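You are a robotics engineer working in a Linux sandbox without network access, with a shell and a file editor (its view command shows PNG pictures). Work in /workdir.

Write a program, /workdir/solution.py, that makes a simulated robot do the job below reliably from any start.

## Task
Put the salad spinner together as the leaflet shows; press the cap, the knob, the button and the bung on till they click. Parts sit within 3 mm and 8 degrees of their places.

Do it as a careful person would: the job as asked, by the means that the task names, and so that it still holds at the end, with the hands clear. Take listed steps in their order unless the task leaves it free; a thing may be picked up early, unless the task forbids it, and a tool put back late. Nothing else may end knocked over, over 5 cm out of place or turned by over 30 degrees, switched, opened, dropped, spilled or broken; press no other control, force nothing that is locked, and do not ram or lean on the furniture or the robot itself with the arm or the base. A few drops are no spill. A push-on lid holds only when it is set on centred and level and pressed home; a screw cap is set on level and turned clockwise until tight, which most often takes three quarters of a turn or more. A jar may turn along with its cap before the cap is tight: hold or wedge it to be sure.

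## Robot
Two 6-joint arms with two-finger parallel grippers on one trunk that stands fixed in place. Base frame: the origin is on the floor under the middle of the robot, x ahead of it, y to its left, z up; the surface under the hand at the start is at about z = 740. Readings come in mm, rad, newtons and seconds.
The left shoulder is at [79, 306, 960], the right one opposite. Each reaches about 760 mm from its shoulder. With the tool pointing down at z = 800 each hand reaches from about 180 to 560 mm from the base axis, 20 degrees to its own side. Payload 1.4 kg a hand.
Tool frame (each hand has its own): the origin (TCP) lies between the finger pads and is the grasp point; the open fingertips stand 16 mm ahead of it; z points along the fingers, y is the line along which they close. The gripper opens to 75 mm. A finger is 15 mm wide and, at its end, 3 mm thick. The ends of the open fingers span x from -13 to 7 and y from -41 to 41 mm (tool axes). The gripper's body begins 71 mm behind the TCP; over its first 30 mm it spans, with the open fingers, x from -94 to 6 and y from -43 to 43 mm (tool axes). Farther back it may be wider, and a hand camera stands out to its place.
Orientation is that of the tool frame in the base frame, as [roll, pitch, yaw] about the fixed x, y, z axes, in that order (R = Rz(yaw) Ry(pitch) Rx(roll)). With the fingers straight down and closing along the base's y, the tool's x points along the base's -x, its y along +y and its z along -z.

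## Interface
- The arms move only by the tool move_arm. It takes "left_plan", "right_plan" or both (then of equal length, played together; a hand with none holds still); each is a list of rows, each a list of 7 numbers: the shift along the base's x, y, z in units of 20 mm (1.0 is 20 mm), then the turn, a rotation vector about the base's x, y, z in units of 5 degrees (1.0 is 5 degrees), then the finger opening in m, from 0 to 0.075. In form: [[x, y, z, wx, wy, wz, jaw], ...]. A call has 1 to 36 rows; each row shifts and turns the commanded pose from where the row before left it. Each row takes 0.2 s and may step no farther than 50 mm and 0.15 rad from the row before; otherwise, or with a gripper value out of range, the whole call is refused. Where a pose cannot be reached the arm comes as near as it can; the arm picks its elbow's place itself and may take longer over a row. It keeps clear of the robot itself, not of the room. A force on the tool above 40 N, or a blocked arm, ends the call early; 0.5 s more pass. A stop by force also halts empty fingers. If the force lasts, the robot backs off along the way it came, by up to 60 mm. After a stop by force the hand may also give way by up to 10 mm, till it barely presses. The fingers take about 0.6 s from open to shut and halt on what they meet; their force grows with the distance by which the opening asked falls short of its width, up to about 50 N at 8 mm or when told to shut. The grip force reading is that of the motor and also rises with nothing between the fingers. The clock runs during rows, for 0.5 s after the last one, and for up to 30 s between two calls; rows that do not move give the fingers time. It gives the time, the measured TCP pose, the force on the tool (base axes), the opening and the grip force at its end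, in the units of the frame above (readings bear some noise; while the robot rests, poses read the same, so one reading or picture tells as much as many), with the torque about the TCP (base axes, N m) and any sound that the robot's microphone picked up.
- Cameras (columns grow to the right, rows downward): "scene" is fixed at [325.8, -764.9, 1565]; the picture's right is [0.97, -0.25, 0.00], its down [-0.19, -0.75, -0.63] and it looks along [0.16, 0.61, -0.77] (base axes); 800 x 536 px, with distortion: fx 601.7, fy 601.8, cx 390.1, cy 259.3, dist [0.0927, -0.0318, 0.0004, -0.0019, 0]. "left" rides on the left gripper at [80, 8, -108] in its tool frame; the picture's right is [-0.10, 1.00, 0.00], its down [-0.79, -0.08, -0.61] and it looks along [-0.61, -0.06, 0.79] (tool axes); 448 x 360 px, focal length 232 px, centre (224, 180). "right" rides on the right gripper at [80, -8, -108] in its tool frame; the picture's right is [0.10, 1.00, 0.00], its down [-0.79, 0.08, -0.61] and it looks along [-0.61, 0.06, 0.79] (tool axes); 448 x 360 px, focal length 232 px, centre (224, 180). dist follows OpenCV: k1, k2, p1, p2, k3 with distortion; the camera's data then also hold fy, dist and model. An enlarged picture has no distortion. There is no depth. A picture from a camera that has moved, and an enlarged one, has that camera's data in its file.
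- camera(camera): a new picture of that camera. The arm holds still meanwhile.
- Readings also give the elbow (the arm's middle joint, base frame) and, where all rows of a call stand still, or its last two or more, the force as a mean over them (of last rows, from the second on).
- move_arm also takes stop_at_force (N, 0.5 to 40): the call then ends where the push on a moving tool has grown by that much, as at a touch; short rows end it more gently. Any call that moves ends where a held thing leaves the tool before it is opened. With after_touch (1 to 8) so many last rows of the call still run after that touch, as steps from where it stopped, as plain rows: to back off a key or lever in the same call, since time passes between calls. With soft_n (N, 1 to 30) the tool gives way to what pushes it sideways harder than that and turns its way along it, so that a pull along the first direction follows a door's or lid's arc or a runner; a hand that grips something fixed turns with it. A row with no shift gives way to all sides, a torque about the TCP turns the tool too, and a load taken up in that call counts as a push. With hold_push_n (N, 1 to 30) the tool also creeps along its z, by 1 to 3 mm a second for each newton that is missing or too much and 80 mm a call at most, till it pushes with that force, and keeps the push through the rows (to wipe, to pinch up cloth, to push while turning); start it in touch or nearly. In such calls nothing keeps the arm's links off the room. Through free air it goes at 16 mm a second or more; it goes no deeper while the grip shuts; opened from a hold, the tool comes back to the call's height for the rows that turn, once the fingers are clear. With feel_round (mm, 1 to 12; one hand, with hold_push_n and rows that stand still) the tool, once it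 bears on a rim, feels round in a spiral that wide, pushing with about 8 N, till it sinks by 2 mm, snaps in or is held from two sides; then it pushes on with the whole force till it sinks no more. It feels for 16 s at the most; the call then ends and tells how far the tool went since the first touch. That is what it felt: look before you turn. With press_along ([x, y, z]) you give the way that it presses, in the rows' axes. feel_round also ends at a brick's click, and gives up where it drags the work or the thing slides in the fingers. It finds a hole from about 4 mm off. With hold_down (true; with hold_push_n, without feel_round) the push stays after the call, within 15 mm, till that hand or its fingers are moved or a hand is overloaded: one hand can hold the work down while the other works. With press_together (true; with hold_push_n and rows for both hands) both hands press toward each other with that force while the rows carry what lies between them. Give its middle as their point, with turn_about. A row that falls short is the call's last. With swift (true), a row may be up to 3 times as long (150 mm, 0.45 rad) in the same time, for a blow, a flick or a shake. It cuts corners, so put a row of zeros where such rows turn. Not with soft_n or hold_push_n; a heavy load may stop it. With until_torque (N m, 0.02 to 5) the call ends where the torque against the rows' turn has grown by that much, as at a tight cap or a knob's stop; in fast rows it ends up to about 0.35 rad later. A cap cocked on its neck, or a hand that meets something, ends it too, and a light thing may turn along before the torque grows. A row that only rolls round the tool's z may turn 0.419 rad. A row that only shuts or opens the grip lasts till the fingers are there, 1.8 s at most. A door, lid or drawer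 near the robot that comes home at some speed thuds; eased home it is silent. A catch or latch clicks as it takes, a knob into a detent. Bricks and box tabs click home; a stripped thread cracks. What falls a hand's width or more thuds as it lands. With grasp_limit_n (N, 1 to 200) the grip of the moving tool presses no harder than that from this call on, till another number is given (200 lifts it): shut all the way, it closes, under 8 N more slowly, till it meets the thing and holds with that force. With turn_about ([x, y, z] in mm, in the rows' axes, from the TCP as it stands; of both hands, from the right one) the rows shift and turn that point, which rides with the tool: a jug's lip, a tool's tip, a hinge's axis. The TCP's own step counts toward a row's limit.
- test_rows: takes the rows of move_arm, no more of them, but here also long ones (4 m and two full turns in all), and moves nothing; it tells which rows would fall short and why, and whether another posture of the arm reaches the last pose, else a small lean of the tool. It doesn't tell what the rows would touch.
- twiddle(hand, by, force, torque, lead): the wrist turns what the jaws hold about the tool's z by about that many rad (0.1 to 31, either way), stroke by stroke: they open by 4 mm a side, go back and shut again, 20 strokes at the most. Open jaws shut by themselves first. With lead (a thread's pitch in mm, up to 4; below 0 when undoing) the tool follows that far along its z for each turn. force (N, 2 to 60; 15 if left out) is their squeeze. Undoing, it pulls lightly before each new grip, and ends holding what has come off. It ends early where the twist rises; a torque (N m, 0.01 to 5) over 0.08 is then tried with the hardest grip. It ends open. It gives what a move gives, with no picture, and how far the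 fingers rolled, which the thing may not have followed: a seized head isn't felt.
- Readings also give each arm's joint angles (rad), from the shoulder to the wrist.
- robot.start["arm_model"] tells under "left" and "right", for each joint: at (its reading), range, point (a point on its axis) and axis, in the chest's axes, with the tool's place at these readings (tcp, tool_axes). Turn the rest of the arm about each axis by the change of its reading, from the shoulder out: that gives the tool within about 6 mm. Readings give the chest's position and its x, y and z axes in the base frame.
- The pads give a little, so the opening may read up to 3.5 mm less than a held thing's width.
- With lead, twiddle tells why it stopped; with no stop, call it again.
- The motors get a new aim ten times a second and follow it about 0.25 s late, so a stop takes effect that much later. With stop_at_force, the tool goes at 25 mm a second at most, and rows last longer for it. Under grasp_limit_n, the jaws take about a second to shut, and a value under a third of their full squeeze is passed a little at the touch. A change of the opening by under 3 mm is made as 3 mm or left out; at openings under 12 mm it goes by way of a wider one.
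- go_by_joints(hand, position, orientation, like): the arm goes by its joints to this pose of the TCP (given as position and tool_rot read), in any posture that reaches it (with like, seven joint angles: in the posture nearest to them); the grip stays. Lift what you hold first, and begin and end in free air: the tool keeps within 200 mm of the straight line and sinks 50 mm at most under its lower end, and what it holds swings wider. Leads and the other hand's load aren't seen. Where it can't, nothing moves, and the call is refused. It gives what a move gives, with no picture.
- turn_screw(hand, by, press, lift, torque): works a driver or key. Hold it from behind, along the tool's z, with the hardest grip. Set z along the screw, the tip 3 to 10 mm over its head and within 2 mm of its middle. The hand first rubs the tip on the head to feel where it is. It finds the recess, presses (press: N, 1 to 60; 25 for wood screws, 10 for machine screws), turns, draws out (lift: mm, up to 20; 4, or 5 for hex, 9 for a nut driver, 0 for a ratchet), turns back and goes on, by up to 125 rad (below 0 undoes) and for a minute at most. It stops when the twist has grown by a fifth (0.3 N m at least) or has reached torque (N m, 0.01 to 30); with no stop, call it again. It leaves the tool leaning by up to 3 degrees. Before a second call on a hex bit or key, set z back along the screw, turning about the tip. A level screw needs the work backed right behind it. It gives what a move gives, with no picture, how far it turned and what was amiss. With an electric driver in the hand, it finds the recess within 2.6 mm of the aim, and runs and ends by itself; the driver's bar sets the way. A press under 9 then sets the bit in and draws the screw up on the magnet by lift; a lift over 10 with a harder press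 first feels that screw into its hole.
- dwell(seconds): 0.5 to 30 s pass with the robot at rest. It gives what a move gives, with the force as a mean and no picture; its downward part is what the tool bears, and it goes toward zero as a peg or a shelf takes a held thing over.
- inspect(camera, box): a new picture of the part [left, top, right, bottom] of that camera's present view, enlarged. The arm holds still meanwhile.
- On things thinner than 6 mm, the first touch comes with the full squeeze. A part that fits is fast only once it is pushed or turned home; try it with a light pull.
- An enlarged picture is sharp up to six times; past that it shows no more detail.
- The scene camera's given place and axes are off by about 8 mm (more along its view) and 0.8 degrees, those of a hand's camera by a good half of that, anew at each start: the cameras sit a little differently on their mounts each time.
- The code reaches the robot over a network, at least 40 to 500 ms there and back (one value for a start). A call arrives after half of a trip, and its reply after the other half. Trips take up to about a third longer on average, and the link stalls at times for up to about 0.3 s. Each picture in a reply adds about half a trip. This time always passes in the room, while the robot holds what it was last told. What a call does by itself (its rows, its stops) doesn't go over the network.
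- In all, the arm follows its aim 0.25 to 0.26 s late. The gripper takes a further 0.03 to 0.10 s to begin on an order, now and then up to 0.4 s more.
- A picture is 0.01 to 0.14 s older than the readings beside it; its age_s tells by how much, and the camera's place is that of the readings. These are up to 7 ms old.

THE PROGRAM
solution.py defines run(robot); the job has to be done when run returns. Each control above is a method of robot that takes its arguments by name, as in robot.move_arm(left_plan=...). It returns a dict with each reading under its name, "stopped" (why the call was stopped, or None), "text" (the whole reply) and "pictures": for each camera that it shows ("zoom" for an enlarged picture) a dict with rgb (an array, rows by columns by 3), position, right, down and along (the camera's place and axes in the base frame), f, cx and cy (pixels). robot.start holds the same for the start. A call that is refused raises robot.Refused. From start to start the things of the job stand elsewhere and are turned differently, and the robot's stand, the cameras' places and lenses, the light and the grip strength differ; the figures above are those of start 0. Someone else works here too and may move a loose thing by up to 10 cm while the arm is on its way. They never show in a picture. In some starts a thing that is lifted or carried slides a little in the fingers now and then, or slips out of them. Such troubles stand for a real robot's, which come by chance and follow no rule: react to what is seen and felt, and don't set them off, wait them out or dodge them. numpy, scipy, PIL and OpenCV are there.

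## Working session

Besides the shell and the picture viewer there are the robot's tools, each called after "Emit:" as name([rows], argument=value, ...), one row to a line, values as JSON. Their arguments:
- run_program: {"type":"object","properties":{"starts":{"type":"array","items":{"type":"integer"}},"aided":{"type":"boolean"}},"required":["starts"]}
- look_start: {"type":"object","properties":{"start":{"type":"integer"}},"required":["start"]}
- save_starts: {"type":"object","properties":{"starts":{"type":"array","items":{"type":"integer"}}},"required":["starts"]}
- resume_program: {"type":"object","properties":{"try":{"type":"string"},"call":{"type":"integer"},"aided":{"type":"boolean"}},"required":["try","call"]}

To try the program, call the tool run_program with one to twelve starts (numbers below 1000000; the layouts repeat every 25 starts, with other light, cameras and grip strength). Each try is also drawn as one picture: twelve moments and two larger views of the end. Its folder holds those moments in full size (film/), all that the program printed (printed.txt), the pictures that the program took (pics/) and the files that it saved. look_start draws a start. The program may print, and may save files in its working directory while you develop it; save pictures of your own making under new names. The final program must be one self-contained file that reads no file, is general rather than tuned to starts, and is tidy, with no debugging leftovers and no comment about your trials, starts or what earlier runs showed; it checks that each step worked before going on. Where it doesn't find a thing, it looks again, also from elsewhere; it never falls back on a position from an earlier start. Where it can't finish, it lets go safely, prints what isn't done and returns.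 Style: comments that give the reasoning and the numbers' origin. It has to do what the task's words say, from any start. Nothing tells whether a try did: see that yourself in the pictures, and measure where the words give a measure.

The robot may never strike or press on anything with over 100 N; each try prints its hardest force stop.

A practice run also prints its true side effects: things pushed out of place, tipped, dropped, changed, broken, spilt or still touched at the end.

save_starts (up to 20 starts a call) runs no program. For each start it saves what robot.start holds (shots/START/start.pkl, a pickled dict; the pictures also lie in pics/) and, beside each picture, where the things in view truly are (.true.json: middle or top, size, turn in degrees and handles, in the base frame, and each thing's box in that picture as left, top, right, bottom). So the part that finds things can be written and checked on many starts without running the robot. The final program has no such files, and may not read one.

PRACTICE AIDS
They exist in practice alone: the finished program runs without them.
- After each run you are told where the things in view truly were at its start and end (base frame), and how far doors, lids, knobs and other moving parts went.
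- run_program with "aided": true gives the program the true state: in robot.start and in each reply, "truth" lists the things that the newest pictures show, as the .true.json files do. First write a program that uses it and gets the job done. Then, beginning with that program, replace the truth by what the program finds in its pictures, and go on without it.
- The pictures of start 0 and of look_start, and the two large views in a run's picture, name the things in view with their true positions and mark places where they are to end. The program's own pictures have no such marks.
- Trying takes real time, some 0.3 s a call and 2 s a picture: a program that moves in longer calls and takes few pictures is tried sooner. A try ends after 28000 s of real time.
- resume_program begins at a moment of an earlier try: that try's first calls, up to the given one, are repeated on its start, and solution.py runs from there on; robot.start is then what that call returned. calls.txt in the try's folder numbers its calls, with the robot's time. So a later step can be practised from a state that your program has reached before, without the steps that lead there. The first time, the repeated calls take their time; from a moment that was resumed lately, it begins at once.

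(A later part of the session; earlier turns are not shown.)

```bash
cd /workdir; cat src/50_planning.py
```

```text
# ======================================================================================
# Choosing grips, postures and paths
# ======================================================================================

TRUNK_X, TRUNK_TOP = 190.0, 975.0  # test_rows finds the robot's own trunk in the way short of these
SPINS = about(2, np.arange(0, 360, 10) * DEG)


def strain(arm, T):
    """The cost of the arm's posture at each tool pose; infinite out of reach."""
    q = arm.joints(T)
    room = np.minimum(q - JOINT_LOW, JOINT_HIGH - q).min(-1)
    cost = 0.06 / (np.maximum(room, 0) + 0.03) + 0.15 * q[..., 5] ** 2 + 0.5 * q[..., 4] ** 2
    return np.where(room > 0.04, cost, np.inf)


def body_points(arm):
    """Points all over a hand and along its forearm."""
    points = [(a + b) / 2 for piece in hand_pieces(round(arm.width))
              for a, b in itertools.combinations_with_replacement(piece.corners, 2)]
    _, _, elbow, wrist, *_ = links_at(arm.side, arm.q)
    forearm = np.linspace(elbow[:3, 3], wrist[:3, 3], 8)[:, None] + 45 * np.r_[np.eye(3), -np.eye(3)]
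    return np.r_[put(arm.pose, points), forearm.reshape(-1, 3)]


class Obstacles:
    """What a hand has to keep clear of: clouds of points, the table with its boards, the trunk."""

    def __init__(self, clouds, boards=None):
        self.points, self.boards = np.vstack([np.zeros((0, 3)), *clouds]), boards

    def floor(self, points):
        z = np.full(len(points), TABLE_Z)
        for board in self.boards:
            z[np.all(np.abs(put(board, points)[:, :2]) < BOARD_HALF + 2, axis=1)] = BOARD_Z
        return z

    def gaps(self, T, pieces):
        """Each piece's distance from the clouds, and from table and trunk, up to 40 mm."""
        points = (self.points - T[:3, 3]) @ T[:3, :3]
        points = points[np.abs(points - [0, 0, -90]).max(1) < 240]
        gaps = np.full((2, len(pieces)), 40.0)
        for i, piece in enumerate(pieces):
            offset = points - piece.middle
            near = points[np.einsum("ni,ni->n", offset, offset) < (piece.size + 25) ** 2]
            gaps[0, i] = piece.distance(near).min(initial=40)
            if self.boards is not None:
                corners = put(T, piece.corners)
                below = corners[:, 2] - (self.floor(corners) if corners[:, 2].min() < BOARD_Z + 25 else BOARD_Z)
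                trunk = np.maximum(corners[:, 0] - np.interp(corners[:, 2], [800, 880], [TRUNK_X - 30, TRUNK_X]),
                                   corners[:, 2] - TRUNK_TOP)
                gaps[1, i] = min(below.min() - piece.pad, trunk.min(), 40)
        return gaps

    def crowding(self, T, width, lifts=(0,)):
        """The cost of how near the hand comes to things at T and above it; infinite if it touches."""
        gaps = np.full((2, 8), 40.0)
        for lift in lifts:
            gaps = np.minimum(gaps, self.gaps(raised(T, lift), hand_pieces(round(width))))
            if gaps.min() < 0.5:
                return np.inf
        gaps[1, :4] += 5  # the fingertips are meant to come near the table
        blind = self.gaps(T, [SIGHT])[0, 0] < 0
        return 2 * np.exp(-gaps[:, :4] / 2.5).sum() + 2 * np.exp(-gaps[:, 4:] / 6).sum() + 1.5 * blind


class Grip:
    """A way to hold a part: the tool's poses in the part's frame, one for each spin about its axis."""

    def __init__(self, kind, hold, width, cost):
        self.kind, self.holds, self.width, self.cost = kind, SPINS @ hold, width, cost

    def free(self):
        """At which spins the opened hand stays clear of the part itself."""
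        own, pieces = Obstacles([SHAPES[self.kind].cloud]), hand_pieces(round(self.width + 2 * LEAST_GAP))
        holds = self.holds if self.kind in LEAFLET_YAW else self.holds[:1]
        return np.resize([own.gaps(hold, pieces).min() > 0.4 for hold in holds], len(SPINS))


LEAST_GAP = 4.5  # between each opened finger and the part
LEAFLET_YAW = {"lid": -90 * DEG, "wheel": -140 * DEG}  # as seen "from above"; both spin freely
# Where a part can be held: (width, least height of the fingertips, top of that stretch, cost),
# and for a pinch on a wall, that wall's radius and flare.
HOLDS = {
    "bowl": [(3, 80, 100, 0, 84.8, 10.8 * DEG)],
    "basket": [(18, 8, 20, 0), (2.2, 60, 78, 3, 73.2, 11.6 * DEG)],
    "plate": [(12, 42, 73, 0)],
    "lid": [(5, 12.5, 22, 0, 50.5, 0)],
    "sun": [(18, 11, 19, 0)],
    "planet": [(14, 11, 19, 0), (29, 2, 10, 0.7)],
    "wheel": [(24, 26.2, 33, 0)],
    "collar": [(22, 1.5, 9, 0)],
    "knob": [(23, 27, 42, 0)],
    "cap": [(24, 2, 12, 0)],
    "plunger": [(12, 13, 23, 0)],
    "button": [(30, 8, 20, 0)],
    "bung": [(12.6, 11, 22, 0)],
}


def hand_across(lean, depth):
    """A tool that leans by this much against the z axis, its fingertips at height 0, and the
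    axis through the middle of the fingers' lowest `depth` mm."""
    hand = leaning(0, lean) @ pose(-PAD)
    if abs(lean) > 75 * DEG:  # from the side, the pad's own point serves
        return raised(hand, 6)
    corners = put(hand, [(6, 0, -20), (6, 0, 16)] + [(x, 0, z) for z, x, _ in FINGER[:2]])
    outline = np.linspace(corners[:-1], corners[1:], 60).reshape(-1, 3)
    tip = outline[outline[:, 2] < outline[:, 2].min() + depth / 2]
    return pose(-np.array([(tip[:, 0].min() + tip[:, 0].max()) / 2, 0, tip[:, 2].min()])) @ hand


@functools.cache
def grips_for(kind):
    """The fingers close square to the part's axis and lean by any angle; a lying part can
    also be taken by its two ends."""
    shape, grips = SHAPES[kind], []
    small = shape.radius < 20
    leans = [*range(-60, 71, 5), *range(80, 131, 10), *range(-130, -60, 10)] if small else range(-30, 51, 5)
    for (width, low, top, cost, *wall), lean in itertools.product(HOLDS[kind], leans):
        hand = hand_across(lean * DEG, min(top - low, 11))
        for radius, flare in (wall, np.negative(wall)) if wall else [(0, 0)]:
            grips.append(Grip(kind, pose((0, radius, low)) @ about(0, -flare) @ hand, width,
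                              cost + 0.5 * min(lean / 45 - 0.3, 1.5, key=abs) ** 2))
        if small and abs(lean) >= 40 and top - low > 9.5:  # a shallower hold, for a part beside a board
            grips.append(Grip(kind, grips[-1].holds[0] @ pose(-2.5 * UP), width, grips[-1].cost + 2))
    if small:
        grips.append(Grip(kind, pose(shape.middle) @ about(0, np.pi / 2) @ pose(-PAD), shape.height, 2))
    return grips


class Station:
    """A pose at which a part is picked up or set down, and what each grip costs there.

    The hand has to be able to rise from it by `rise`, and may let go at any of `drops` above it."""

    def __init__(self, T, obstacles, rise=25, drops=(0,)):
        self.pose, self.obstacles, self.rise, self.drops = T, obstacles, rise, drops
        self.bound, self.cost = functools.cache(self.bound), functools.cache(self.cost)

    def bound(self, arm, grip):
        """The cost of the arm's posture alone, at each spin."""
        tools = self.pose @ grip.holds
        return strain(arm, np.array([tools, raised(tools, self.rise)])).max(0)

    def cost(self, arm, grip):
        """The whole cost at each spin, and the drop that it takes."""
        costs, drops = np.full(len(SPINS), np.inf), np.zeros(len(SPINS))
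        for i in np.flatnonzero(np.isfinite(self.bound(arm, grip))):
            for drop in self.drops:
                cost = self.bound(arm, grip)[i] + 0.12 * drop
                if cost < costs[i]:
                    cost += self.obstacles.crowding(self.pose @ grip.holds[i], grip.width + 2 * LEAST_GAP,
                                                    np.linspace(drop, max(self.rise, drop), 3))
                    if cost < costs[i]:
                        costs[i], drops[i] = cost, drop
        return costs, drops


class Carry:
    """The cheapest way for one hand to take a part from one station to another."""

    def __init__(self, arms, kind, source, target, limit=40.0, yaw=None):
        self.cost, self.arm, self.target = limit, None, target
        options = []
        for arm, grip in itertools.product(arms, grips_for(kind)):
            bound = grip.cost + source.bound(arm, grip).min()
            if bound < limit:
                options.append((bound + target.bound(arm, grip).min(), arm, grip))
        # A part whose yaw shows is turned as the leaflet has it, where that costs little.
        turns = yaw_of(target.pose) + (np.arange(len(SPINS)) - np.arange(len(SPINS))[:, None]) * 10 * DEG
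        askew = 0 if yaw is None else 1.5 * np.minimum(np.abs(wrap(turns - yaw)), 2)
        for bound, arm, grip in sorted(options, key=lambda option: option[0]):
            if bound >= self.cost:
                break
            if not grip.free.any():
                continue
            taking = np.where(grip.free, grip.cost + source.cost(arm, grip)[0], np.inf)
            if taking.min() + target.bound(arm, grip).min() < self.cost:
                setting, drops = target.cost(arm, grip)
                costs = taking[:, None] + setting + askew
                i, j = np.unravel_index(costs.argmin(), costs.shape)
                if costs[i, j] < self.cost:
                    self.cost, self.arm, self.grip, self.drop = costs[i, j], arm, grip, drops[j]
                    self.take, self.leave = grip.holds[i], grip.holds[j]

    def __bool__(self):
        return self.arm is not None


def free_spots(part, obstacles):
    """Level places on and between the boards where the part would stand clear of all else:
    rows of (x, y, z, the room left around it)."""
    corners = np.vstack([put(inverse(board), np.array(BOARD.lines)[:, 0]) for board in obstacles.boards])
    shape, spots = part.shape, []
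    foot = norm(shape.cloud[shape.cloud[:, 2] < 9, :2]).max() if shape.radius > 20 else shape.size
    ring = (foot + 4) * SPINS[::3, :3, 0]
    area = Convex([(x, y, z) for x, y, _ in corners for z in (0, 2000)])  # surely all table
    others = cKDTree(obstacles.points)
    for x, y in itertools.product(*(np.arange(low, high, 15) for low, high in zip(corners.min(0)[:2], corners.max(0)))):
        levels = obstacles.floor(ring + (x, y, 0))
        if np.ptp(levels) == 0 and area.distance(ring + (x, y, 1000)).max() < 0.2 * foot:
            room = others.query(shape.cloud[::9] + (x, y, levels[0]), distance_upper_bound=70)[0].min()
            spots.append((x, y, levels[0], min(room, 70)))
    return np.array([spot for spot in spots if spot[3] > 8]).reshape(-1, 4)


def rests_for(part, obstacles):
    """A few stations at which the part can be put by to change the grip or the hand."""
    spots, rests = free_spots(part, obstacles), []
    for wanted in (330, 0), (400, 0), (400, 200), (400, -200), (380, 380), (380, -380), (500, 100), (500, -100):
        if not len(spots):
            break
        x, y, z, _ = spots[np.argmin(norm(spots[:, :2] - wanted) - 2.5 * spots[:, 3])]
        spots = spots[norm(spots[:, :2] - (x, y)) > 40]
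        rests.append(pose((x, y, z)))
        if part.shape.radius < 20 and tilt_of(part.pose) > 55 * DEG:  # it may as well lie, along an arm's reach
            for side, head in itertools.product(ARM_BASE, (1, -1)):
                way = np.arctan2(y - ARM_BASE[side][1], x - ARM_BASE[side][0])
                rests.append(pose((x, y, z + part.shape.radius)) @ about(2, way) @ about(1, head * np.pi / 2)
                             @ pose(-part.shape.middle))
    return [Station(T, obstacles) for T in rests]


def plan_carry(arms, part, target, obstacles, yaw=None):
    """The first carry on the cheapest way to the target station: straight there, or by way of a rest."""
    source = Station(part.pose, obstacles)
    best = Carry(arms, part.kind, source, target, yaw=yaw)
    total, detour = best.cost, 6  # putting a part by is worth avoiding, but not at any price
    if total > detour + 5:
        for rest in rests_for(part, obstacles):
            first = Carry(arms, part.kind, source, rest, total - detour - 2)
            second = first and Carry(arms, part.kind, rest, target, total - detour - first.cost, yaw)
            if second:
                best, total = first, first.cost + second.cost + detour
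    if not best:
        raise Trouble(f"no grip takes the {part.name} to its place")
    best.total = total  # dev
    return best


def lifted(arm, T, height):
    """The posture with the tool so far above T, or as near to that as the arm gets."""
    return np.clip(arm.joints(raised(T, height), 0.4), JOINT_LOW + 0.04, JOINT_HIGH - 0.04)


def path_to(arm, goal, obstacles):
    """Joint postures from here to the true tool pose goal: up, across and down, as low as is safe."""
    pieces = hand_pieces(round(max(arm.width, arm.jaw)))
    if arm.load:
        pieces = pieces + [Convex(put(arm.load.local, arm.load.shape.cloud[::5]), 2)]
    options = []
    for height in (None, 830, 870, 910, 950, 990, 1040, 1100):
        stops = [arm.q, arm.joints(goal)]
        if height:
            if height < min(arm.pose[2, 3], goal[2, 3]):
                continue
            stops[1:1] = [lifted(arm, T, max(height - T[2, 3], 0)) for T in (arm.pose, goal)]
        path = np.vstack([np.linspace(a, b, int(np.abs(b - a).max() / 0.05) + 2)[1:]
                          for a, b in itertools.pairwise(stops)])
        poses = np.array([arm.pose] + [arm.truly(q) for q in path])
        lengths = norm(np.diff(poses[:, :3, 3], axis=0))
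        gaps = np.array([obstacles.gaps(T, pieces).min() for T in poses[1:]])
        if gaps.min() > min(0, gaps[-1] - 1, obstacles.gaps(arm.pose, pieces).min() - 1):
            options.append(((lengths + 2) @ (1 + 40 * np.exp(-gaps / 7)), path))
            if gaps.min() > 25:
                break
    if not options:
        raise Trouble(f"the {arm.side} hand has no free way there")
    return min(options, key=lambda option: option[0])[1]


def viewpoint(arm, points, obstacles, hidden_from, besides):
    """A tool pose from which the arm's camera sees these points well, across the lines of
    sight `besides`; hidden_from(eye, points) tells which are covered. None if there is none."""
    middle, mount = points.mean(0), arm.camera.local[:3, 3]
    way = np.arctan2(*(middle - ARM_BASE[arm.side])[1::-1])
    # The lines of sight pass over or between the open fingers.
    heading, lean, up, aside, far = np.array(list(itertools.product(
        range(-75, 76, 25), range(0, 70, 13), (14, 30), (-20, 0, 20), (210, 280, 360, 460)))).T
    tools = leaning(way + heading * DEG, lean * DEG)
    rays = (tools @ about(1, -up * DEG) @ about(0, aside * DEG))[:, :3, 2]
    eyes = middle - far[:, None] * rays
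    tools[:, :3, 3] = eyes - tools[:, :3, :3] @ mount
    alike = np.max([np.abs(rays @ other) for other in besides] + [0 * far], axis=0)
    # Seen from 30 degrees above, both rims and walls show.
    bounds = strain(arm, tools) + far / 200 + 4 * alike ** 2 + 8 * (rays[:, 2] + 0.5) ** 2
    bounds[tools[:, 2, 3] < TABLE_Z + 70] = np.inf
    best, limit = None, 12
    for i in np.argsort(bounds)[:200]:
        if bounds[i] >= limit:
            break
        gap = obstacles.gaps(tools[i], hand_pieces(75)).min()
        if gap > 20:
            cost = bounds[i] + (40 - gap) / 20 + 7 * hidden_from(eyes[i], points).mean()
            if cost < limit:
                best, limit = tools[i], cost
    return best
```

```bash
cd /workdir; cat src/60_bench.py src/80_handling.py
```

```text
# ======================================================================================
# Moving and looking
# ======================================================================================


class Bench:
    """The robot and all that is known of its workplace."""

    def __init__(self, robot):
        self.robot, self.belief = robot, Belief()
        self.arms = [Arm(self.belief, side, robot.start) for side in ARM_BASE]
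        # The scene camera's stated place is off by about 8 mm and 0.8 degrees.
        self.scene = Camera(self.belief, "scene", robot.start["pictures"]["scene"], spread(10, 1))
        self.boards = [Thing(self.belief, "board") for _ in range(2)]
        self.parts = [Thing(self.belief, kind) for kind in SHAPES for _ in range(3 if kind == "planet" else 1)]

    def part(self, kind):
        return next(part for part in self.parts if part.kind == kind)

    def other(self, arm):
        return self.arms[1 - self.arms.index(arm)]

    def ask(self, control, **arguments):
        reply = getattr(self.robot, control)(**arguments)
        DEV.asked(self, control, arguments, reply)  # dev
        for arm in self.arms:
            if arm.side + "_position" in reply:
                arm.take_reading(reply)
            elif arguments.get("camera") == arm.side:  # a picture's place tells how far the arm has crept
                picture, = reply["pictures"].values()
                arm.take_pose(stated_pose(picture) @ inverse(arm.camera.mount))
        return reply

    def obstacles(self, without=(), arms=()):
        clouds = [put(part.pose, part.shape.cloud) for part in self.parts if part.known and part not in without]
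        return Obstacles(clouds + [body_points(arm) for arm in arms],
                         [inverse(board.pose) for board in self.boards if board.known])

    # ---------------------------------------------------------------------- moving

    def drive(self, arm, poses, pace=30, rest=0, **options):
        """Takes the tool from its present reading through these, by up to pace mm a row, and
        then stands still for rest rows. Gives the last reply."""
        poses = [arm.read, *poses]
        steps = np.array([step_to(b, a) for a, b in itertools.pairwise(poses)])
        marks = np.r_[0, np.cumsum(np.maximum(norm(steps[:, :3]) / pace, norm(steps[:, 3:]) / 0.13) + 1e-6)]
        count = int(np.ceil(marks[-1]))
        times = np.linspace(0, marks[-1], count + 1)[1:]
        if count > 3:  # the first and the last row go at a third of the pace
            times = np.interp(np.arange(1, count + 3), [0, 1, count + 1, count + 2],
                              [0, 1 / 3, marks[-1] - 1 / 3, marks[-1]])
        legs = np.minimum(np.searchsorted(marks, times), len(steps)) - 1
        poses = [arm.read] + [nudged(poses[i], steps[i] * (t - marks[i]) / (marks[i + 1] - marks[i]))
                              for i, t in zip(legs, times)]
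        rows = [[*map(float, step_to(b, a) / spread(20, 5)), arm.jaw / 1000]
                for a, b in itertools.pairwise(poses + poses[-1:] * rest)]
        for first in range(0, len(rows), 36):
            reply = self.ask("move_arm", **{arm.side + "_plan": rows[first:first + 36]}, **options)
            if arm.load and (arm.width < 0.8 or "left the tool" in reply["text"]):
                part, arm.load = arm.load, None
                part.lose()
                raise Trouble(f"the {part.name} slipped out of the fingers")
            if reply["stopped"] and not options or "out of reach" in reply["text"]:
                raise Trouble(f"the {arm.side} arm was stopped: {reply['stopped'] or 'out of reach'}")
        return reply

    def nudge(self, arm, step, pace=4, **options):
        return self.drive(arm, [nudged(arm.read, np.pad(step, (0, 6 - len(step))))], pace, **options)

    def travel(self, arm, goal, without=()):
        """Goes to a true tool pose, over whatever is in the way."""
        path = path_to(arm, goal, self.obstacles([arm.load, *without], [self.other(arm)]))
        self.drive(arm, [tool_at(arm.side, q) for q in path], 28 if arm.load else 42, rest=1)

    def glide(self, arm, goal, pace=12, within=0.0, tries=1):
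        """Goes straight to a true tool pose nearby. Friction leaves the arm a mm or two off,
        so each further try adds what is still missing."""
        for _ in range(tries):
            step = step_to(goal, arm.pose)
            if norm(step[:3]) < within and norm(step[3:]) < 1.2 * DEG * within:
                break
            self.nudge(arm, step, pace)

    def lift(self, arm, height, pace=10):
        self.drive(arm, [tool_at(arm.side, lifted(arm, arm.pose, h)) for h in (height / 2, height)], pace)

    def set_jaw(self, arm, opening, **options):
        arm.jaw = float(np.clip(opening, 0, 75))
        self.drive(arm, [arm.read], rest=1, **options)

    def park(self, arm):
        """Swings the arm out to its side, where it hides nothing and is in nobody's way."""
        way = np.sign(ARM_BASE[arm.side][1]) * 58 * DEG
        goal = pose(ARM_BASE[arm.side]) @ about(2, way) @ pose((260, 0, 45)) @ leaning(0, 10 * DEG)
        if norm(step_to(goal, arm.pose)[:3]) > 50:
            self.travel(arm, goal)

    # ---------------------------------------------------------------------- looking

    def shoot(self, camera, point=None, radius=None):
        """A picture; given a point, an enlarged one that holds this many mm around it."""
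        if point is not None:
            x, y, z = put(inverse(camera.pose), point)
            k1, k2 = camera.distortion[:2]
            ray = np.array([x, y]) / max(z, 20)
            middle = camera.centre + camera.f * ray * (1 + k1 * ray @ ray + k2 * (ray @ ray) ** 2)
            # Enlarged pictures gain nothing past six times.
            share = max(2 * radius * camera.f / max(z, 20) * np.sqrt(1 + ray @ ray) / camera.extent[1], 1 / 6)
            if share < 0.85:
                half = camera.extent * share / 2
                middle = np.clip(middle, half, camera.extent - half)
                window = [int(round(v)) for v in (*(middle - half), *(middle + half))]
                return View(camera, self.ask("inspect", camera=camera.name, box=window)["pictures"]["zoom"])
        return View(camera, self.ask("camera", camera=camera.name)["pictures"][camera.name])

    def cover(self, camera, thing=None):
        """Gives hidden(eye, points): which points the hands and the other parts hide from an eye."""
        covers = [(part.pose, part.shape, {}) for part in self.parts if part.known and part is not thing]
        for arm in self.arms:
            own = camera is arm.camera
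            covers += [(arm.pose, piece, {"margin": 1 if own else 2})
                       for piece in hand_pieces(round(arm.width))[:5 if own else None]]
            if not own:
                covers += [(T, ARM_LINK, {"margin": 5}) for T in links_at(arm.side, arm.q)[1:3]]
        covers = [(inverse(T), put(T, shape.middle), shape, more) for T, shape, more in covers]

        def hidden(eye, points):
            hit, rays, far = np.zeros(len(points), bool), unit(points - eye), norm(points - eye)
            for back, middle, shape, more in covers:
                along = np.clip(rays @ (middle - eye), 0, far)
                near = ~hit & (norm(eye + rays * along[:, None] - middle) < shape.size + 5)
                if near.any():
                    hit[near] = shape.blocks(put(back, points[near]), put(back, eye), **more)
            return hit
        return hidden

    def fit(self, view, thing):
        M, J = self.belief.between(view.camera, thing)
        eye, hidden = view.camera.pose, self.cover(view.camera, thing)
        fit = Fit(view, thing.shape, M, J @ self.belief.cov @ J.T, lambda points: hidden(eye[:3, 3], put(eye, points)))
        fit.J = J
        return fit

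    def measure(self, view, thing):
        """Learns from where the thing is in this view; tells whether it was seen there."""
        fit = self.fit(view, thing)
        if fit.count >= 30 and (fit.match < 0.7 or fit.surprise > 10):
            # Perhaps it has been nudged: that is believed if it explains the picture better.
            before = self.belief.cov.copy()
            thing.loosen()
            if view.camera.parent:
                view.camera.parent.loosen()
            again = self.fit(view, thing)
            if again.good and again.match - fit.match > 0.07 - 0.004 * fit.surprise:
                fit = again
                fit.loose = True  # dev
            else:
                self.belief.cov = before
        DEV.fitted(self, view, thing, fit)  # dev
        if fit.good:
            self.belief.learn(fit.J, fit.info, fit.pull)
        return fit.good

    def look_at(self, camera, things, point, radius):
        """Measures these things in one enlarged picture; gives those that were seen."""
        view = self.shoot(camera, point, radius)
        return [thing for thing in things if self.measure(view, thing)]

    def take_bearings(self, view, without=()):
        """Measures the large parts in a view, which fixes where its camera truly is."""
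        large = [part for part in self.parts if part.known and part.shape.radius > 40 and part not in without
                 and view.shows(put(inverse(view.camera.pose), part.middle), -40)]
        large.sort(key=lambda part: -unit(put(inverse(view.camera.pose), part.middle))[2])
        return sum(self.measure(view, part) for part in large)

    def check_fingers(self, arm):
        """Measures where the camera sits on the hand, by the open fingers in its picture."""
        good = 0
        for view in self.shoot(arm.camera, put(arm.pose, (-12, 0, 0)), 48), self.shoot(arm.camera):
            M, J = self.belief.between(arm.camera, arm)
            fit = Fit(view, finger_edges(arm.width), M, J @ self.belief.cov @ J.T,
                      lambda points: np.zeros(len(points), bool))
            DEV.fitted(self, view, None, fit)  # dev
            if fit.good:
                self.belief.learn(J, fit.info, fit.pull)
                good += 1
        return good

# ======================================================================================
# Taking parts and fitting them
# ======================================================================================


class Seat:
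    """Where a part goes: at `offset` on the pin, shaft or socket of `guide`.

    It first meets that guide `entry` mm above its seat and is clear of all at `rise`. It may
    be let go at any of `drops` above the seat, and slides down the rest of the way."""

    def __init__(self, part, guide, offset, entry, rise=None, drops=(0,), clicks=False):
        self.part, self.guide, self.offset = part, guide, pose(offset)
        self.entry, self.rise, self.drops, self.clicks = entry, rise or entry + 12, drops, clicks

    @property
    def pose(self):
        return self.guide.pose @ self.offset

    def misfit(self):
        """How far the part is aside of the seat's axis and above the seat, and its slant."""
        M = inverse(self.pose) @ self.part.pose
        return norm(M[:2, 3]), M[2, 3], tilt_of(M)

    def doubt(self):
        """The standard deviation of the part's place across the axis."""
        belief = self.part.belief
        J = belief.between(self.guide, self.part)[1]
        J = lever(self.offset[:3, 3] - self.offset[:3, 3]) @ J
        return np.sqrt(np.linalg.eigvalsh((J @ belief.cov @ J.T)[:2, :2]).max())


def leaflet(bench):
    """The seats in the leaflet's order. The heights are those at which the parts come to rest."""
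    bowl, basket, plate, lid, sun, wheel, collar, knob, cap, plunger, button, bung = map(bench.part, (
        "bowl", "basket", "plate", "lid", "sun", "wheel", "collar", "knob", "cap", "plunger", "button", "bung"))
    planets = [part for part in bench.parts if part.kind == "planet"]
    return [
        Seat(basket, bowl, (0, 0, 12), 18, 103, (0, 4, 8)),
        Seat(plate, basket, (0, 0, 73), 5, 30),
        Seat(lid, plate, (0, 0, 7.5), 58.5),
        Seat(sun, plate, (0, 0, 18.5), 55.5, drops=(2, 15, 30)),
        *[Seat(planet, lid, (*at, 11), 16, drops=(1, 4, 8)) for planet, at in zip(planets, PLANET_PINS)],
        Seat(wheel, plate, (0, 0, 18.5), 55.5, drops=(1, 4)),
        Seat(collar, plate, (0, 0, 51.5), 22.5, drops=(2, 6)),
        Seat(cap, plate, (0, 0, 60.5), 13.5, clicks=True),
        Seat(knob, wheel, (CRANK_X, 0, 25), 16, clicks=True),
        Seat(plunger, lid, (BRAKE_X, 0, 0.8), 24.2, drops=(13,)),
        Seat(button, lid, (BRAKE_X, 0, 12), 13, clicks=True),
        Seat(bung, lid, (BUNG_X, 0, 12), 6, clicks=True),
    ]


def take(bench, part, carry):
    """Picks the part up with the carry's grip, looking again as the hand comes nearer."""
    arm, grip = carry.arm, carry.grip
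    bench.park(bench.other(arm))
    obstacles = bench.obstacles([part])
    gap = min((9, 6.5, LEAST_GAP), key=lambda gap: obstacles.crowding(
        part.pose @ carry.take, grip.width + 2 * gap, (0, 15)) - 0.2 * gap)
    arm.jaw = grip.width + 2 * gap
    over = max(put(part.pose, part.shape.cloud)[:, 2].max() + 30 - (part.pose @ carry.take)[2, 3], 25)
    bench.travel(arm, arm.truly(lifted(arm, part.pose @ carry.take, over)))
    bench.take_bearings(bench.shoot(arm.camera), [part])
    seen = bench.look_at(arm.camera, [part], part.middle, part.shape.size + 12)
    if not seen + bench.look_at(bench.scene, [part], part.middle, part.shape.size + 20):
        part.lose()
        raise Trouble(f"the {part.name} is not where it was")
    bench.glide(arm, raised(part.pose @ carry.take, 11))
    if not bench.look_at(arm.camera, [part], part.middle, part.shape.size + 8):
        part.lose()
        raise Trouble(f"the {part.name} is not between the fingers")
    bench.glide(arm, raised(part.pose @ carry.take, 4), 6)
    bench.glide(arm, part.pose @ carry.take, 4, within=1.0, tries=4)
    DEV.note("at grasp, off", step_to(part.pose @ carry.take, arm.pose) / spread(1, 1))  # dev
    # The fingers centre the part between them; along them it stays where it was seen.
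    held = inverse(carry.take)
    centre = put(inverse(arm.pose) @ part.pose @ carry.take, PAD) - PAD
    held[[0, 2], 3] += centre[[0, 2]]
    bench.set_jaw(arm, 0)
    if abs(arm.width - grip.width + 1) > 3:
        raise Trouble(f"the fingers did not get the {part.name}")
    part.reset(held, spread((1.2, 0.4, 1.2), (1.5, 3, 1.5)), arm)
    arm.load = part
    bench.lift(arm, 22, 8)
    bench.look_at(arm.camera, [part], part.middle, part.shape.size + 8)
    DEV.note("in hand", step_to(part.local, inverse(carry.take)) / spread(1, 1))  # dev


class Fitting:
    """One go at setting the held part on its seat."""

    def __init__(self, bench, seat, carry):
        self.bench, self.seat, self.carry, self.arm, self.part = bench, seat, carry, carry.arm, seat.part
        self.cameras = [self.arm.camera, bench.scene]

    @property
    def height(self):
        return self.seat.misfit()[1]

    def look(self):
        """Measures the part and its guide from all cameras at hand; gives what was seen."""
        seat, lid = self.seat, self.bench.part("lid")
        things = list(dict.fromkeys(([lid] if lid.parent else []) + [seat.guide, self.part]))
        mouth = (self.part.middle + put(seat.pose, UP * seat.entry)) / 2
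        seen = {thing for camera in self.cameras
                for thing in self.bench.look_at(camera, things, mouth, self.part.shape.size + 18)}
        DEV.at("seen", seat)  # dev
        return seen

    def call_helper(self):
        """Brings the other hand's camera round, to look across this one's line of sight."""
        bench, helper = self.bench, self.bench.other(self.arm)
        if helper.camera not in self.cameras:
            points = put(self.part.pose, self.part.shape.cloud[::7] * [1.05, 1.05, 1])
            spot = viewpoint(helper, points, bench.obstacles(arms=[self.arm]), bench.cover(helper.camera, self.part),
                             [unit(self.part.middle - self.arm.camera.pose[:3, 3])])
            if spot is not None:
                helper.jaw = 75
                bench.travel(helper, spot)
                bench.take_bearings(bench.shoot(helper.camera), [self.part])
                self.cameras.append(helper.camera)

    def steer(self, height, pace=4):
        """Moves the part towards this height on its seat's axis. Gives the step asked of the
        tool, less what it went: the joints' springs hold that much more than before."""
        part, T, before = self.part.pose, self.seat.pose, self.arm.read
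        turn = np.cross(part[:3, 2], T[:3, 2])
        if norm(turn) < 1.0 * DEG:  # the wrist's friction would swallow so small a turn
            turn[:] = 0
        step = lever(self.arm.pose[:3, 3] - part[:3, 3]) @ np.r_[put(T, UP * height) - part[:3, 3], turn]
        self.reply = self.bench.nudge(self.arm, step, pace)
        DEV.at(f"steer {height:.1f}", self.seat)  # dev
        return step - step_to(self.arm.read, before)

    def push(self, goal, force, stride):
        """Goes down the axis in strides until the part is at the goal height, clicks or pushes
        back with this force. Gives the stored step, whose reverse takes the push off."""
        stored = np.zeros(6)
        for _ in range(30):
            stored += self.steer(max(self.height - stride, goal - 0.7))
            if self.height < goal or self.arm.force[2] > force or stored[2] < -force or "click" in self.reply["text"]:
                break
        return stored

    def enter(self):
        """Feeds the part onto its guide."""
        seat, bench = self.seat, self.bench
        inside = max(seat.entry - 5, 1.5)
        for attempt in range(5):
            self.steer(seat.entry + 4, 10)
            self.look()
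            if attempt or seat.doubt() > 0.4:
                self.call_helper()
                self.look()
            self.steer(seat.entry + 2.5)
            if len(self.look() & {self.part, seat.guide}) < 2:
                raise Trouble(f"the {self.part.name} or its place is not to be seen")
            for _ in range(3):
                if seat.misfit()[0] > 0.8:
                    self.steer(seat.entry + 2)
            stored = self.push(inside, 7, 2)
            if self.height > inside:
                self.jostled()
                if self.height > seat.entry - 2 and attempt % 2:
                    bench.nudge(self.arm, -stored)
                    bench.drive(self.arm, [self.arm.read], hold_push_n=5, feel_round=3, press_along=[0, 0, -1])
                    stored[:] = 0
                    self.jostled()
            if self.height < seat.entry - 2.5 and seat.misfit()[0] < 2:
                return stored
            DEV.note("ENTRY FAILED")  # dev
            bench.nudge(self.arm, UP * 4 - stored[:3])
        raise Trouble(f"the {self.part.name} does not go onto its place")

    def jostled(self):
        """Looks again after a touch, which may have moved the part in the fingers, or the work."""
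        self.part.loosen(0.5)
        self.seat.guide.loosen(0.4)
        self.look()

    def run(self):
        bench, seat, arm, part, carry = self.bench, self.seat, self.arm, self.part, self.carry
        bench.travel(arm, raised(seat.pose @ carry.leave @ inverse(carry.take) @ inverse(part.local), seat.rise))
        part.loosen(0.7)
        bench.take_bearings(bench.shoot(arm.camera), [part])
        self.look()
        stored = self.enter()
        checkpoint(bench, "on_" + part.kind)  # dev
        if seat.clicks:
            stored += self.push(-8, 30, 2.5)
            self.jostled()
        else:
            stored += self.push(carry.drop + 1, 7, 7)
        if arm.force[2] > 3:
            bench.nudge(arm, -stored)
        at = inverse(seat.pose) @ part.pose
        arm.load = None
        bench.set_jaw(arm, carry.grip.width + 2 * LEAST_GAP - 1)
        part.reset(seat.offset @ about(2, yaw_of(at)), spread((0.4, 0.4, 1.5), (0.7, 0.7, 3)), seat.guide)
        seat.guide.loosen(0.4)
        bench.lift(arm, seat.rise - carry.drop + 5)
        self.look()
```

```bash
cd /workdir; cat dev/devtools.py dev/exp1.py dev/exp2.py dev/lg.sh dev/build.py
```

```text
"""development helpers, exec'd into the program's namespace"""
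import time, pickle, os, sys, json
np.set_printoptions(precision=2, suppress=True, linewidth=170)
TRUE={'spinner bowl':'bowl','spinner basket':'basket','drive plate':'plate','spinner lid':'lid','small gear':'sun','planet gear':'planet','crank wheel':'wheel','spacer collar':'collar','brake plunger':'plunger','centre cap':'cap','crank knob':'knob','brake button':'button','bung':'bung','basket board':'board','gear board':'board'}
def overlay(view, items, scale=2, im=None):
    if im is None: im=cv2.resize(view.rgb,None,fx=scale,fy=scale,interpolation=cv2.INTER_CUBIC)[...,::-1].copy()
    for u,col in items:
        for p in (u+.5)*scale-.5: cv2.circle(im,(int(p[0]*16),int(p[1]*16)),15,col,-1,cv2.LINE_AA,4)
    return im
class Dev:
    def __init__(s): s.f=None; s.n=0; s.t=0; s.view=None; s.truth={}; s.t0=time.time(); s.keep=True; s.quiet=False; s.last=None
    def note(s,*a):
        if s.quiet: return
        if s.f is None: s.f=open('log.txt','a',buffering=1)
        print(f'[{s.n} {s.t:.0f}s r{time.time()-s.t0:.0f}]',*a,file=s.f)
    def asked(s,b,control,args,r):
        s.flush(); s.n+=1; s.t=r.get('time',s.t); s.last=r; s.bench=b
        if r.get('truth'): s.newest=r['truth']
        for p in r.get('pictures',{}).values(): s.pic=p
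        if control=='move_arm':
            for side in('left','right'):
                if side+'_plan' in args:
                    o={k:v for k,v in args.items() if 'plan' not in k}; pl=np.array(args[side+'_plan']); d=pl[:,:3].sum(0)*20
                    extra=[l for l in r['text'].split('\n') if not l.startswith(('time','left_','right_','chest')) and l!=r['stopped'] and 'truth' not in l[:20] and 'pics/' not in l and 'joints allow' not in l]
                    s.note('move',side[0],len(pl),d,'->',np.array(r[side+'_position']),'F',np.array(r[side+'_contact_force']),'w',r[side+'_width'],r[side+'_finger_force'],*[f'{k}={v}' for k,v in o.items() if k!='press_along'],(r['stopped'] or '').split(';')[0],*extra)
    def fitted(s,b,view,thing,fit):
        if s.quiet: return
        if view is not s.view: s.flush(); s.view=view; s.items=[]; s.names=[]; s.vn=s.n; s.recs=[]; s.vpic=s.pic
        name=thing.name if thing else 'fingers'
        if fit.count:
            u=fit.sample(fit.pose,5)[0]; s.items.append((u,(255,0,255) if fit.good else (0,0,255)))
            d=both(view.camera.pose[:3,:3])@step_to(fit.pose,fit.guess)
            s.note(f'  fit {view.camera.name} px{fit.px:.1f} {name} m{fit.match:.2f} n{fit.count} s{fit.surprise:.1f}',('LOOSE' if hasattr(fit,'loose') else 'ok') if fit.good else 'BAD','d',d[:3],d[3:]/DEG)
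        else: s.note(f'  fit {view.camera.name} {name} not visible')
        s.names.append(f'{name} {fit.match:.2f}')
        s.recs.append(dict(kind=thing.kind if thing else None,guess=fit.guess,cov=fit.cov,pose=fit.pose,good=fit.good,match=fit.match,count=fit.count,
            held=bool(thing and isinstance(thing.parent,Arm)),cam=view.camera.pose,parts=[(p.kind,p.pose,p is thing) for p in b.parts if p.known],arms=[(a.side,a.pose,a.width,a.q) for a in b.arms]))
    def flush(s):
        if s.view is None: return
        im=overlay(s.view,s.items,2 if s.view.extent[0]<500 else 1.4); cv2.putText(im,f'{s.vn} '+', '.join(s.names),(4,18),0,.55,(0,255,255),1,cv2.LINE_AA)
        os.makedirs('v',exist_ok=True); cv2.imwrite(f'v/{s.vn:04d}{s.view.camera.name[0]}.jpg',im,[1,80])
        if s.keep:
            pic=dict(s.vpic); pic['rgb']=cv2.imencode('.jpg',pic['rgb'],[1,96,cv2.IMWRITE_JPEG_SAMPLING_FACTOR,0x111111])[1]
            pickle.dump((s.view.camera.name,pic,s.recs),open(f'v/{s.vn:04d}.pkl','wb'))
        s.view=None
    def snap(s,b,camera,point=None,radius=None,tag=''):
        v=b.shoot(camera,point,radius); os.makedirs('v',exist_ok=True); cv2.imwrite(f'v/{s.n:04d}{tag}.jpg',v.rgb[...,::-1],[1,90]); return v
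def true_pose(t):
    c=np.array(t['centre'],float); k=TRUE[t['name']]
    if k=='board': return pose([c[0],c[1],748],rotation([0,0,(t['yaw']+90)*DEG]))
    return pose([c[0],c[1],t['foot_top_z'][0] if not t['tilt'] else c[2]-t['size'][2]/2],rotation([0,0,t.get('yaw',0)*DEG]))
def seed_from_truth(b,truth):
    for t in truth:
        k=TRUE.get(t['name'])
        if not k: continue
        T=true_pose(t); same=[p for p in b.parts+b.boards if p.kind==k]
        if any(p.known and norm(p.pose[:2,3]-T[:2,3])<15 for p in same): continue
        free=[p for p in same if not p.known]
        if free:
            free[0].reset(T,spread((3,3,.15),(.1,.1,2)) if not t['tilt'] else spread(3,(20,20,1))); free[0].known=True
DEV=Dev()
class _P(pickle.Pickler):
    def persistent_id(s,o):
        if o is s.robot: return 'robot'
        if o is BOARD: return 'BOARD'
        for k,v in SHAPES.items():
            if o is v: return 'shape:'+k
        if isinstance(o,type) and globals().get(o.__name__) is o and o.__module__==Bench.__module__: return 'class:'+o.__name__
class _U(pickle.Unpickler):
    def persistent_load(s,p):
        if p=='robot': return s.robot
        if p=='BOARD': return BOARD
        k,n=p.split(':'); return SHAPES[n] if k=='shape' else globals()[n]
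def checkpoint(b,tag,extra=None):
    os.makedirs('ck',exist_ok=True)
    with open(f'ck/{DEV.n:04d}_{tag}.pkl','wb') as f:
        p=_P(f); p.robot=b.robot; p.dump((b,DEV.n,extra))
def restore(robot,path):
    import glob
    with open(sorted(glob.glob('/workdir/runs/'+path))[0],'rb') as f:
        u=_U(f); u.robot=robot; b,DEV.n,extra=u.load()
    return b,extra
def truth_of(kind):
    return [(t['centre'],t.get('tilt'),t.get('foot_top_z')) for t in getattr(DEV,'newest',[]) if TRUE.get(t['name'])==kind]
def _at(tag,seat):
    M=inverse(seat.pose)@seat.part.pose
    DEV.note(' ',tag,'at',seat.pose[:3,:3]@M[:3,3],f'slant {tilt_of(M)/DEG:.1f} doubt {seat.doubt():.2f}')
DEV.at=_at
def viewing(arm,point,distance,heading,lean):
    T=leaning(heading,lean); C=T@arm.camera.local
    return pose(np.asarray(point)-C[:3,3]-distance*unit(C[:3,2]*.8+C[:3,1]*-.15))@T
def radial(arm,point):
    d=point-ARM_BASE[arm.side]; return np.arctan2(d[1],d[0])
def calibrate(b):
    for arm in b.arms:
        s=1 if arm.side=='left' else -1
        big=[p for p in b.parts if p.shape.radius>70 and p.known]; big.sort(key=lambda p:norm(p.middle-ARM_BASE[arm.side]))
        c=(big[0].middle+big[1].middle)/2
        for i,(dh,lean,dist) in enumerate([(0,5,340),(45*s,20,300),(-40*s,10,320),(10*s,42,330)]):
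            T=viewing(arm,c,dist,radial(arm,c)+dh*DEG,lean*DEG); T[2,3]=max(T[2,3],910)
            if not np.isfinite(strain(arm,T)+b.obstacles().crowding(T,75)): DEV.note('skip',i); continue
            arm.jaw=75 if i%2==0 else 40
            b.travel(arm,T)
            if i<2: b.check_fingers(arm)
            b.take_bearings(b.shoot(arm.camera))
            DEV.note('errors',arm.errors[:6]/DEG,arm.errors[6:12]/DEG,arm.errors[18:24],arm.camera.local[:3,3])
        b.park(arm)
def start(robot):
    b=Bench(robot); seed_from_truth(b,robot.start['truth'])
    for arm in b.arms: b.park(arm)
    v=b.shoot(b.scene); seed_from_truth(b,DEV.last['truth']); b.take_bearings(v)
    for t in b.boards: b.measure(v,t)
    return b
def run(robot):
    b=start(robot); calibrate(b)
    L,R=b.arms
    # look at one hand with the other
    b.travel(R,pose((330,-130,960))@leaning(80*DEG,50*DEG))
    for i,(h,lean) in enumerate([(0,20),(-70,20),(-90,60)]):
        b.travel(L,pose((400,130,930))@leaning(h*DEG,lean*DEG)); b.take_bearings(b.shoot(L.camera))
        for cam in (R.camera,b.scene):
            if cam is R.camera: b.take_bearings(b.shoot(cam))
            v=b.shoot(cam,put(L.pose,(0,0,-100)),170); M=inverse(cam.pose)@L.pose
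            im=overlay(v,[])
            for pc in hand_pieces(round(L.width)):
                u=(v.pixels(put(M,pc.corners))+.5)*2; cv2.polylines(im,[cv2.convexHull(u.astype(np.int32))],True,(0,255,0),1,cv2.LINE_AA)
            cv2.imwrite(f'hand{i}{cam.name}.jpg',(255*(im/255)**.6).astype(np.uint8))
    b.park(R); b.travel(L,pose((330,300,950))@leaning(0,10*DEG))
    # trunk map
    rng=np.random.default_rng(0); out=[]
    while len(out)<250:
        T=pose((rng.uniform(200,380),rng.uniform(0,560),rng.uniform(760,950)))@leaning(rng.uniform(-90,90)*DEG,rng.uniform(-20,55)*DEG)
        q=joints_for('left',T); c=put(T,CAMERA_BOX.corners)
        if (q<JOINT_LOW+.05).any() or (q>JOINT_HIGH-.05).any() or c[:,0].min()>200: continue
        t=robot.test_rows(left_plan=[[*map(float,step_to(T,L.command)/spread(20,5)),.075]])['text']; out.append((T,t))
    pickle.dump(out,open('trunk.pkl','wb')); DEV.flush()
exec(open('/workdir/dev/exp1.py').read().split('def run(')[0])
RESUME=None; STOP=None
def reseed(b,p):
    b.park(b.arms[0]); b.park(b.arms[1]); b.shoot(b.scene)
    for t in DEV.newest:
        if TRUE.get(t['name'])==p.kind and not any(q.known and q.kind==p.kind and norm(q.middle-t['centre'])<12 for q in b.parts):
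            p.reset(true_pose(t),spread((3,3,.15),(.1,.1,2))); p.known=True; DEV.note('reseed',t); return
def run(robot):
    if RESUME: b,first=restore(robot,RESUME)
    else:
        first=0
        b=start(robot); calibrate(b); seed_from_truth(b,DEV.newest)
        if not b.boards[1].known:
            B=b.boards[0].local; b.boards[1].local=pose((0,556*np.sign(b.part('bowl').pose[1,3]-B[1,3]),0))@B; b.boards[1].known=True
    try:
        for i,seat in enumerate(leaflet(b)):
            p=seat.part
            if i<first or p.kind in('knob','plunger'): continue
            checkpoint(b,p.kind,i)
            for attempt in range(3):
                if not p.known: reseed(b,p)
                ob=b.obstacles([p]); st=Station(seat.pose,ob,seat.rise,seat.drops)
                c=plan_carry(b.arms,p,st,ob,LEAFLET_YAW.get(p.kind))
                DEV.note('=====',p.name,c.arm.side,'lean',round(np.degrees(np.arctan2(-c.take[2,0],-c.take[2,2]))),'w',c.grip.width,'drop',c.drop,'cost',round(c.cost,1))
                try: take(b,p,c); Fitting(b,seat,c).run(); break
                except Trouble as e:
                    DEV.note('TROUBLE',e)
                    if attempt==2 or c.arm.load: raise
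                    b.set_jaw(c.arm,c.grip.width+12); b.lift(c.arm,30)
            DEV.note('truth',truth_of(p.kind),truth_of('bowl'))
            if p.kind==STOP: break
    finally: DEV.flush()
#!/bin/bash
# lg.sh run from to [width]: log lines by call number
d=$(ls -d /workdir/runs/$1* | tail -1); awk -v a=$2 -v b=$3 '{n=substr($1,2)+0; if(n>=a&&n<=b) print}' $d/log.txt | sed -E 's/^\[([0-9]+) [^]]*\]/\1/; s/ +/ /g; s/\[ /[/g; s/ \]/]/g; s/([0-9]\.[0-9])[0-9]/\1/g; s/ $//' | cut -c1-${4:-170}
"""python3 dev/build.py [extra.py]  -> solution.py (development build);  --final strips dev lines"""
import sys,glob,re
final='--final' in sys.argv; extra=[a for a in sys.argv[1:] if a.endswith('.py')]
src=''.join(open(f).read()+'\n' for f in sorted(glob.glob('/workdir/src/*.py')))
src=re.sub(r'\n{4,}','\n\n\n',src).rstrip()+'\n'
if final: src=''.join(l for l in src.splitlines(True) if not l.rstrip().endswith('# dev'))
else: src+='\n\n'+open('/workdir/dev/devtools.py').read()+''.join('\n'+open(f).read() for f in extra)
out='/workdir/tmp/lib.py' if '--lib' in sys.argv else '/workdir/solution.py'
open(out,'w').write(src); compile(src,out,'exec'); print(out,src.count('\n'),'lines')
```

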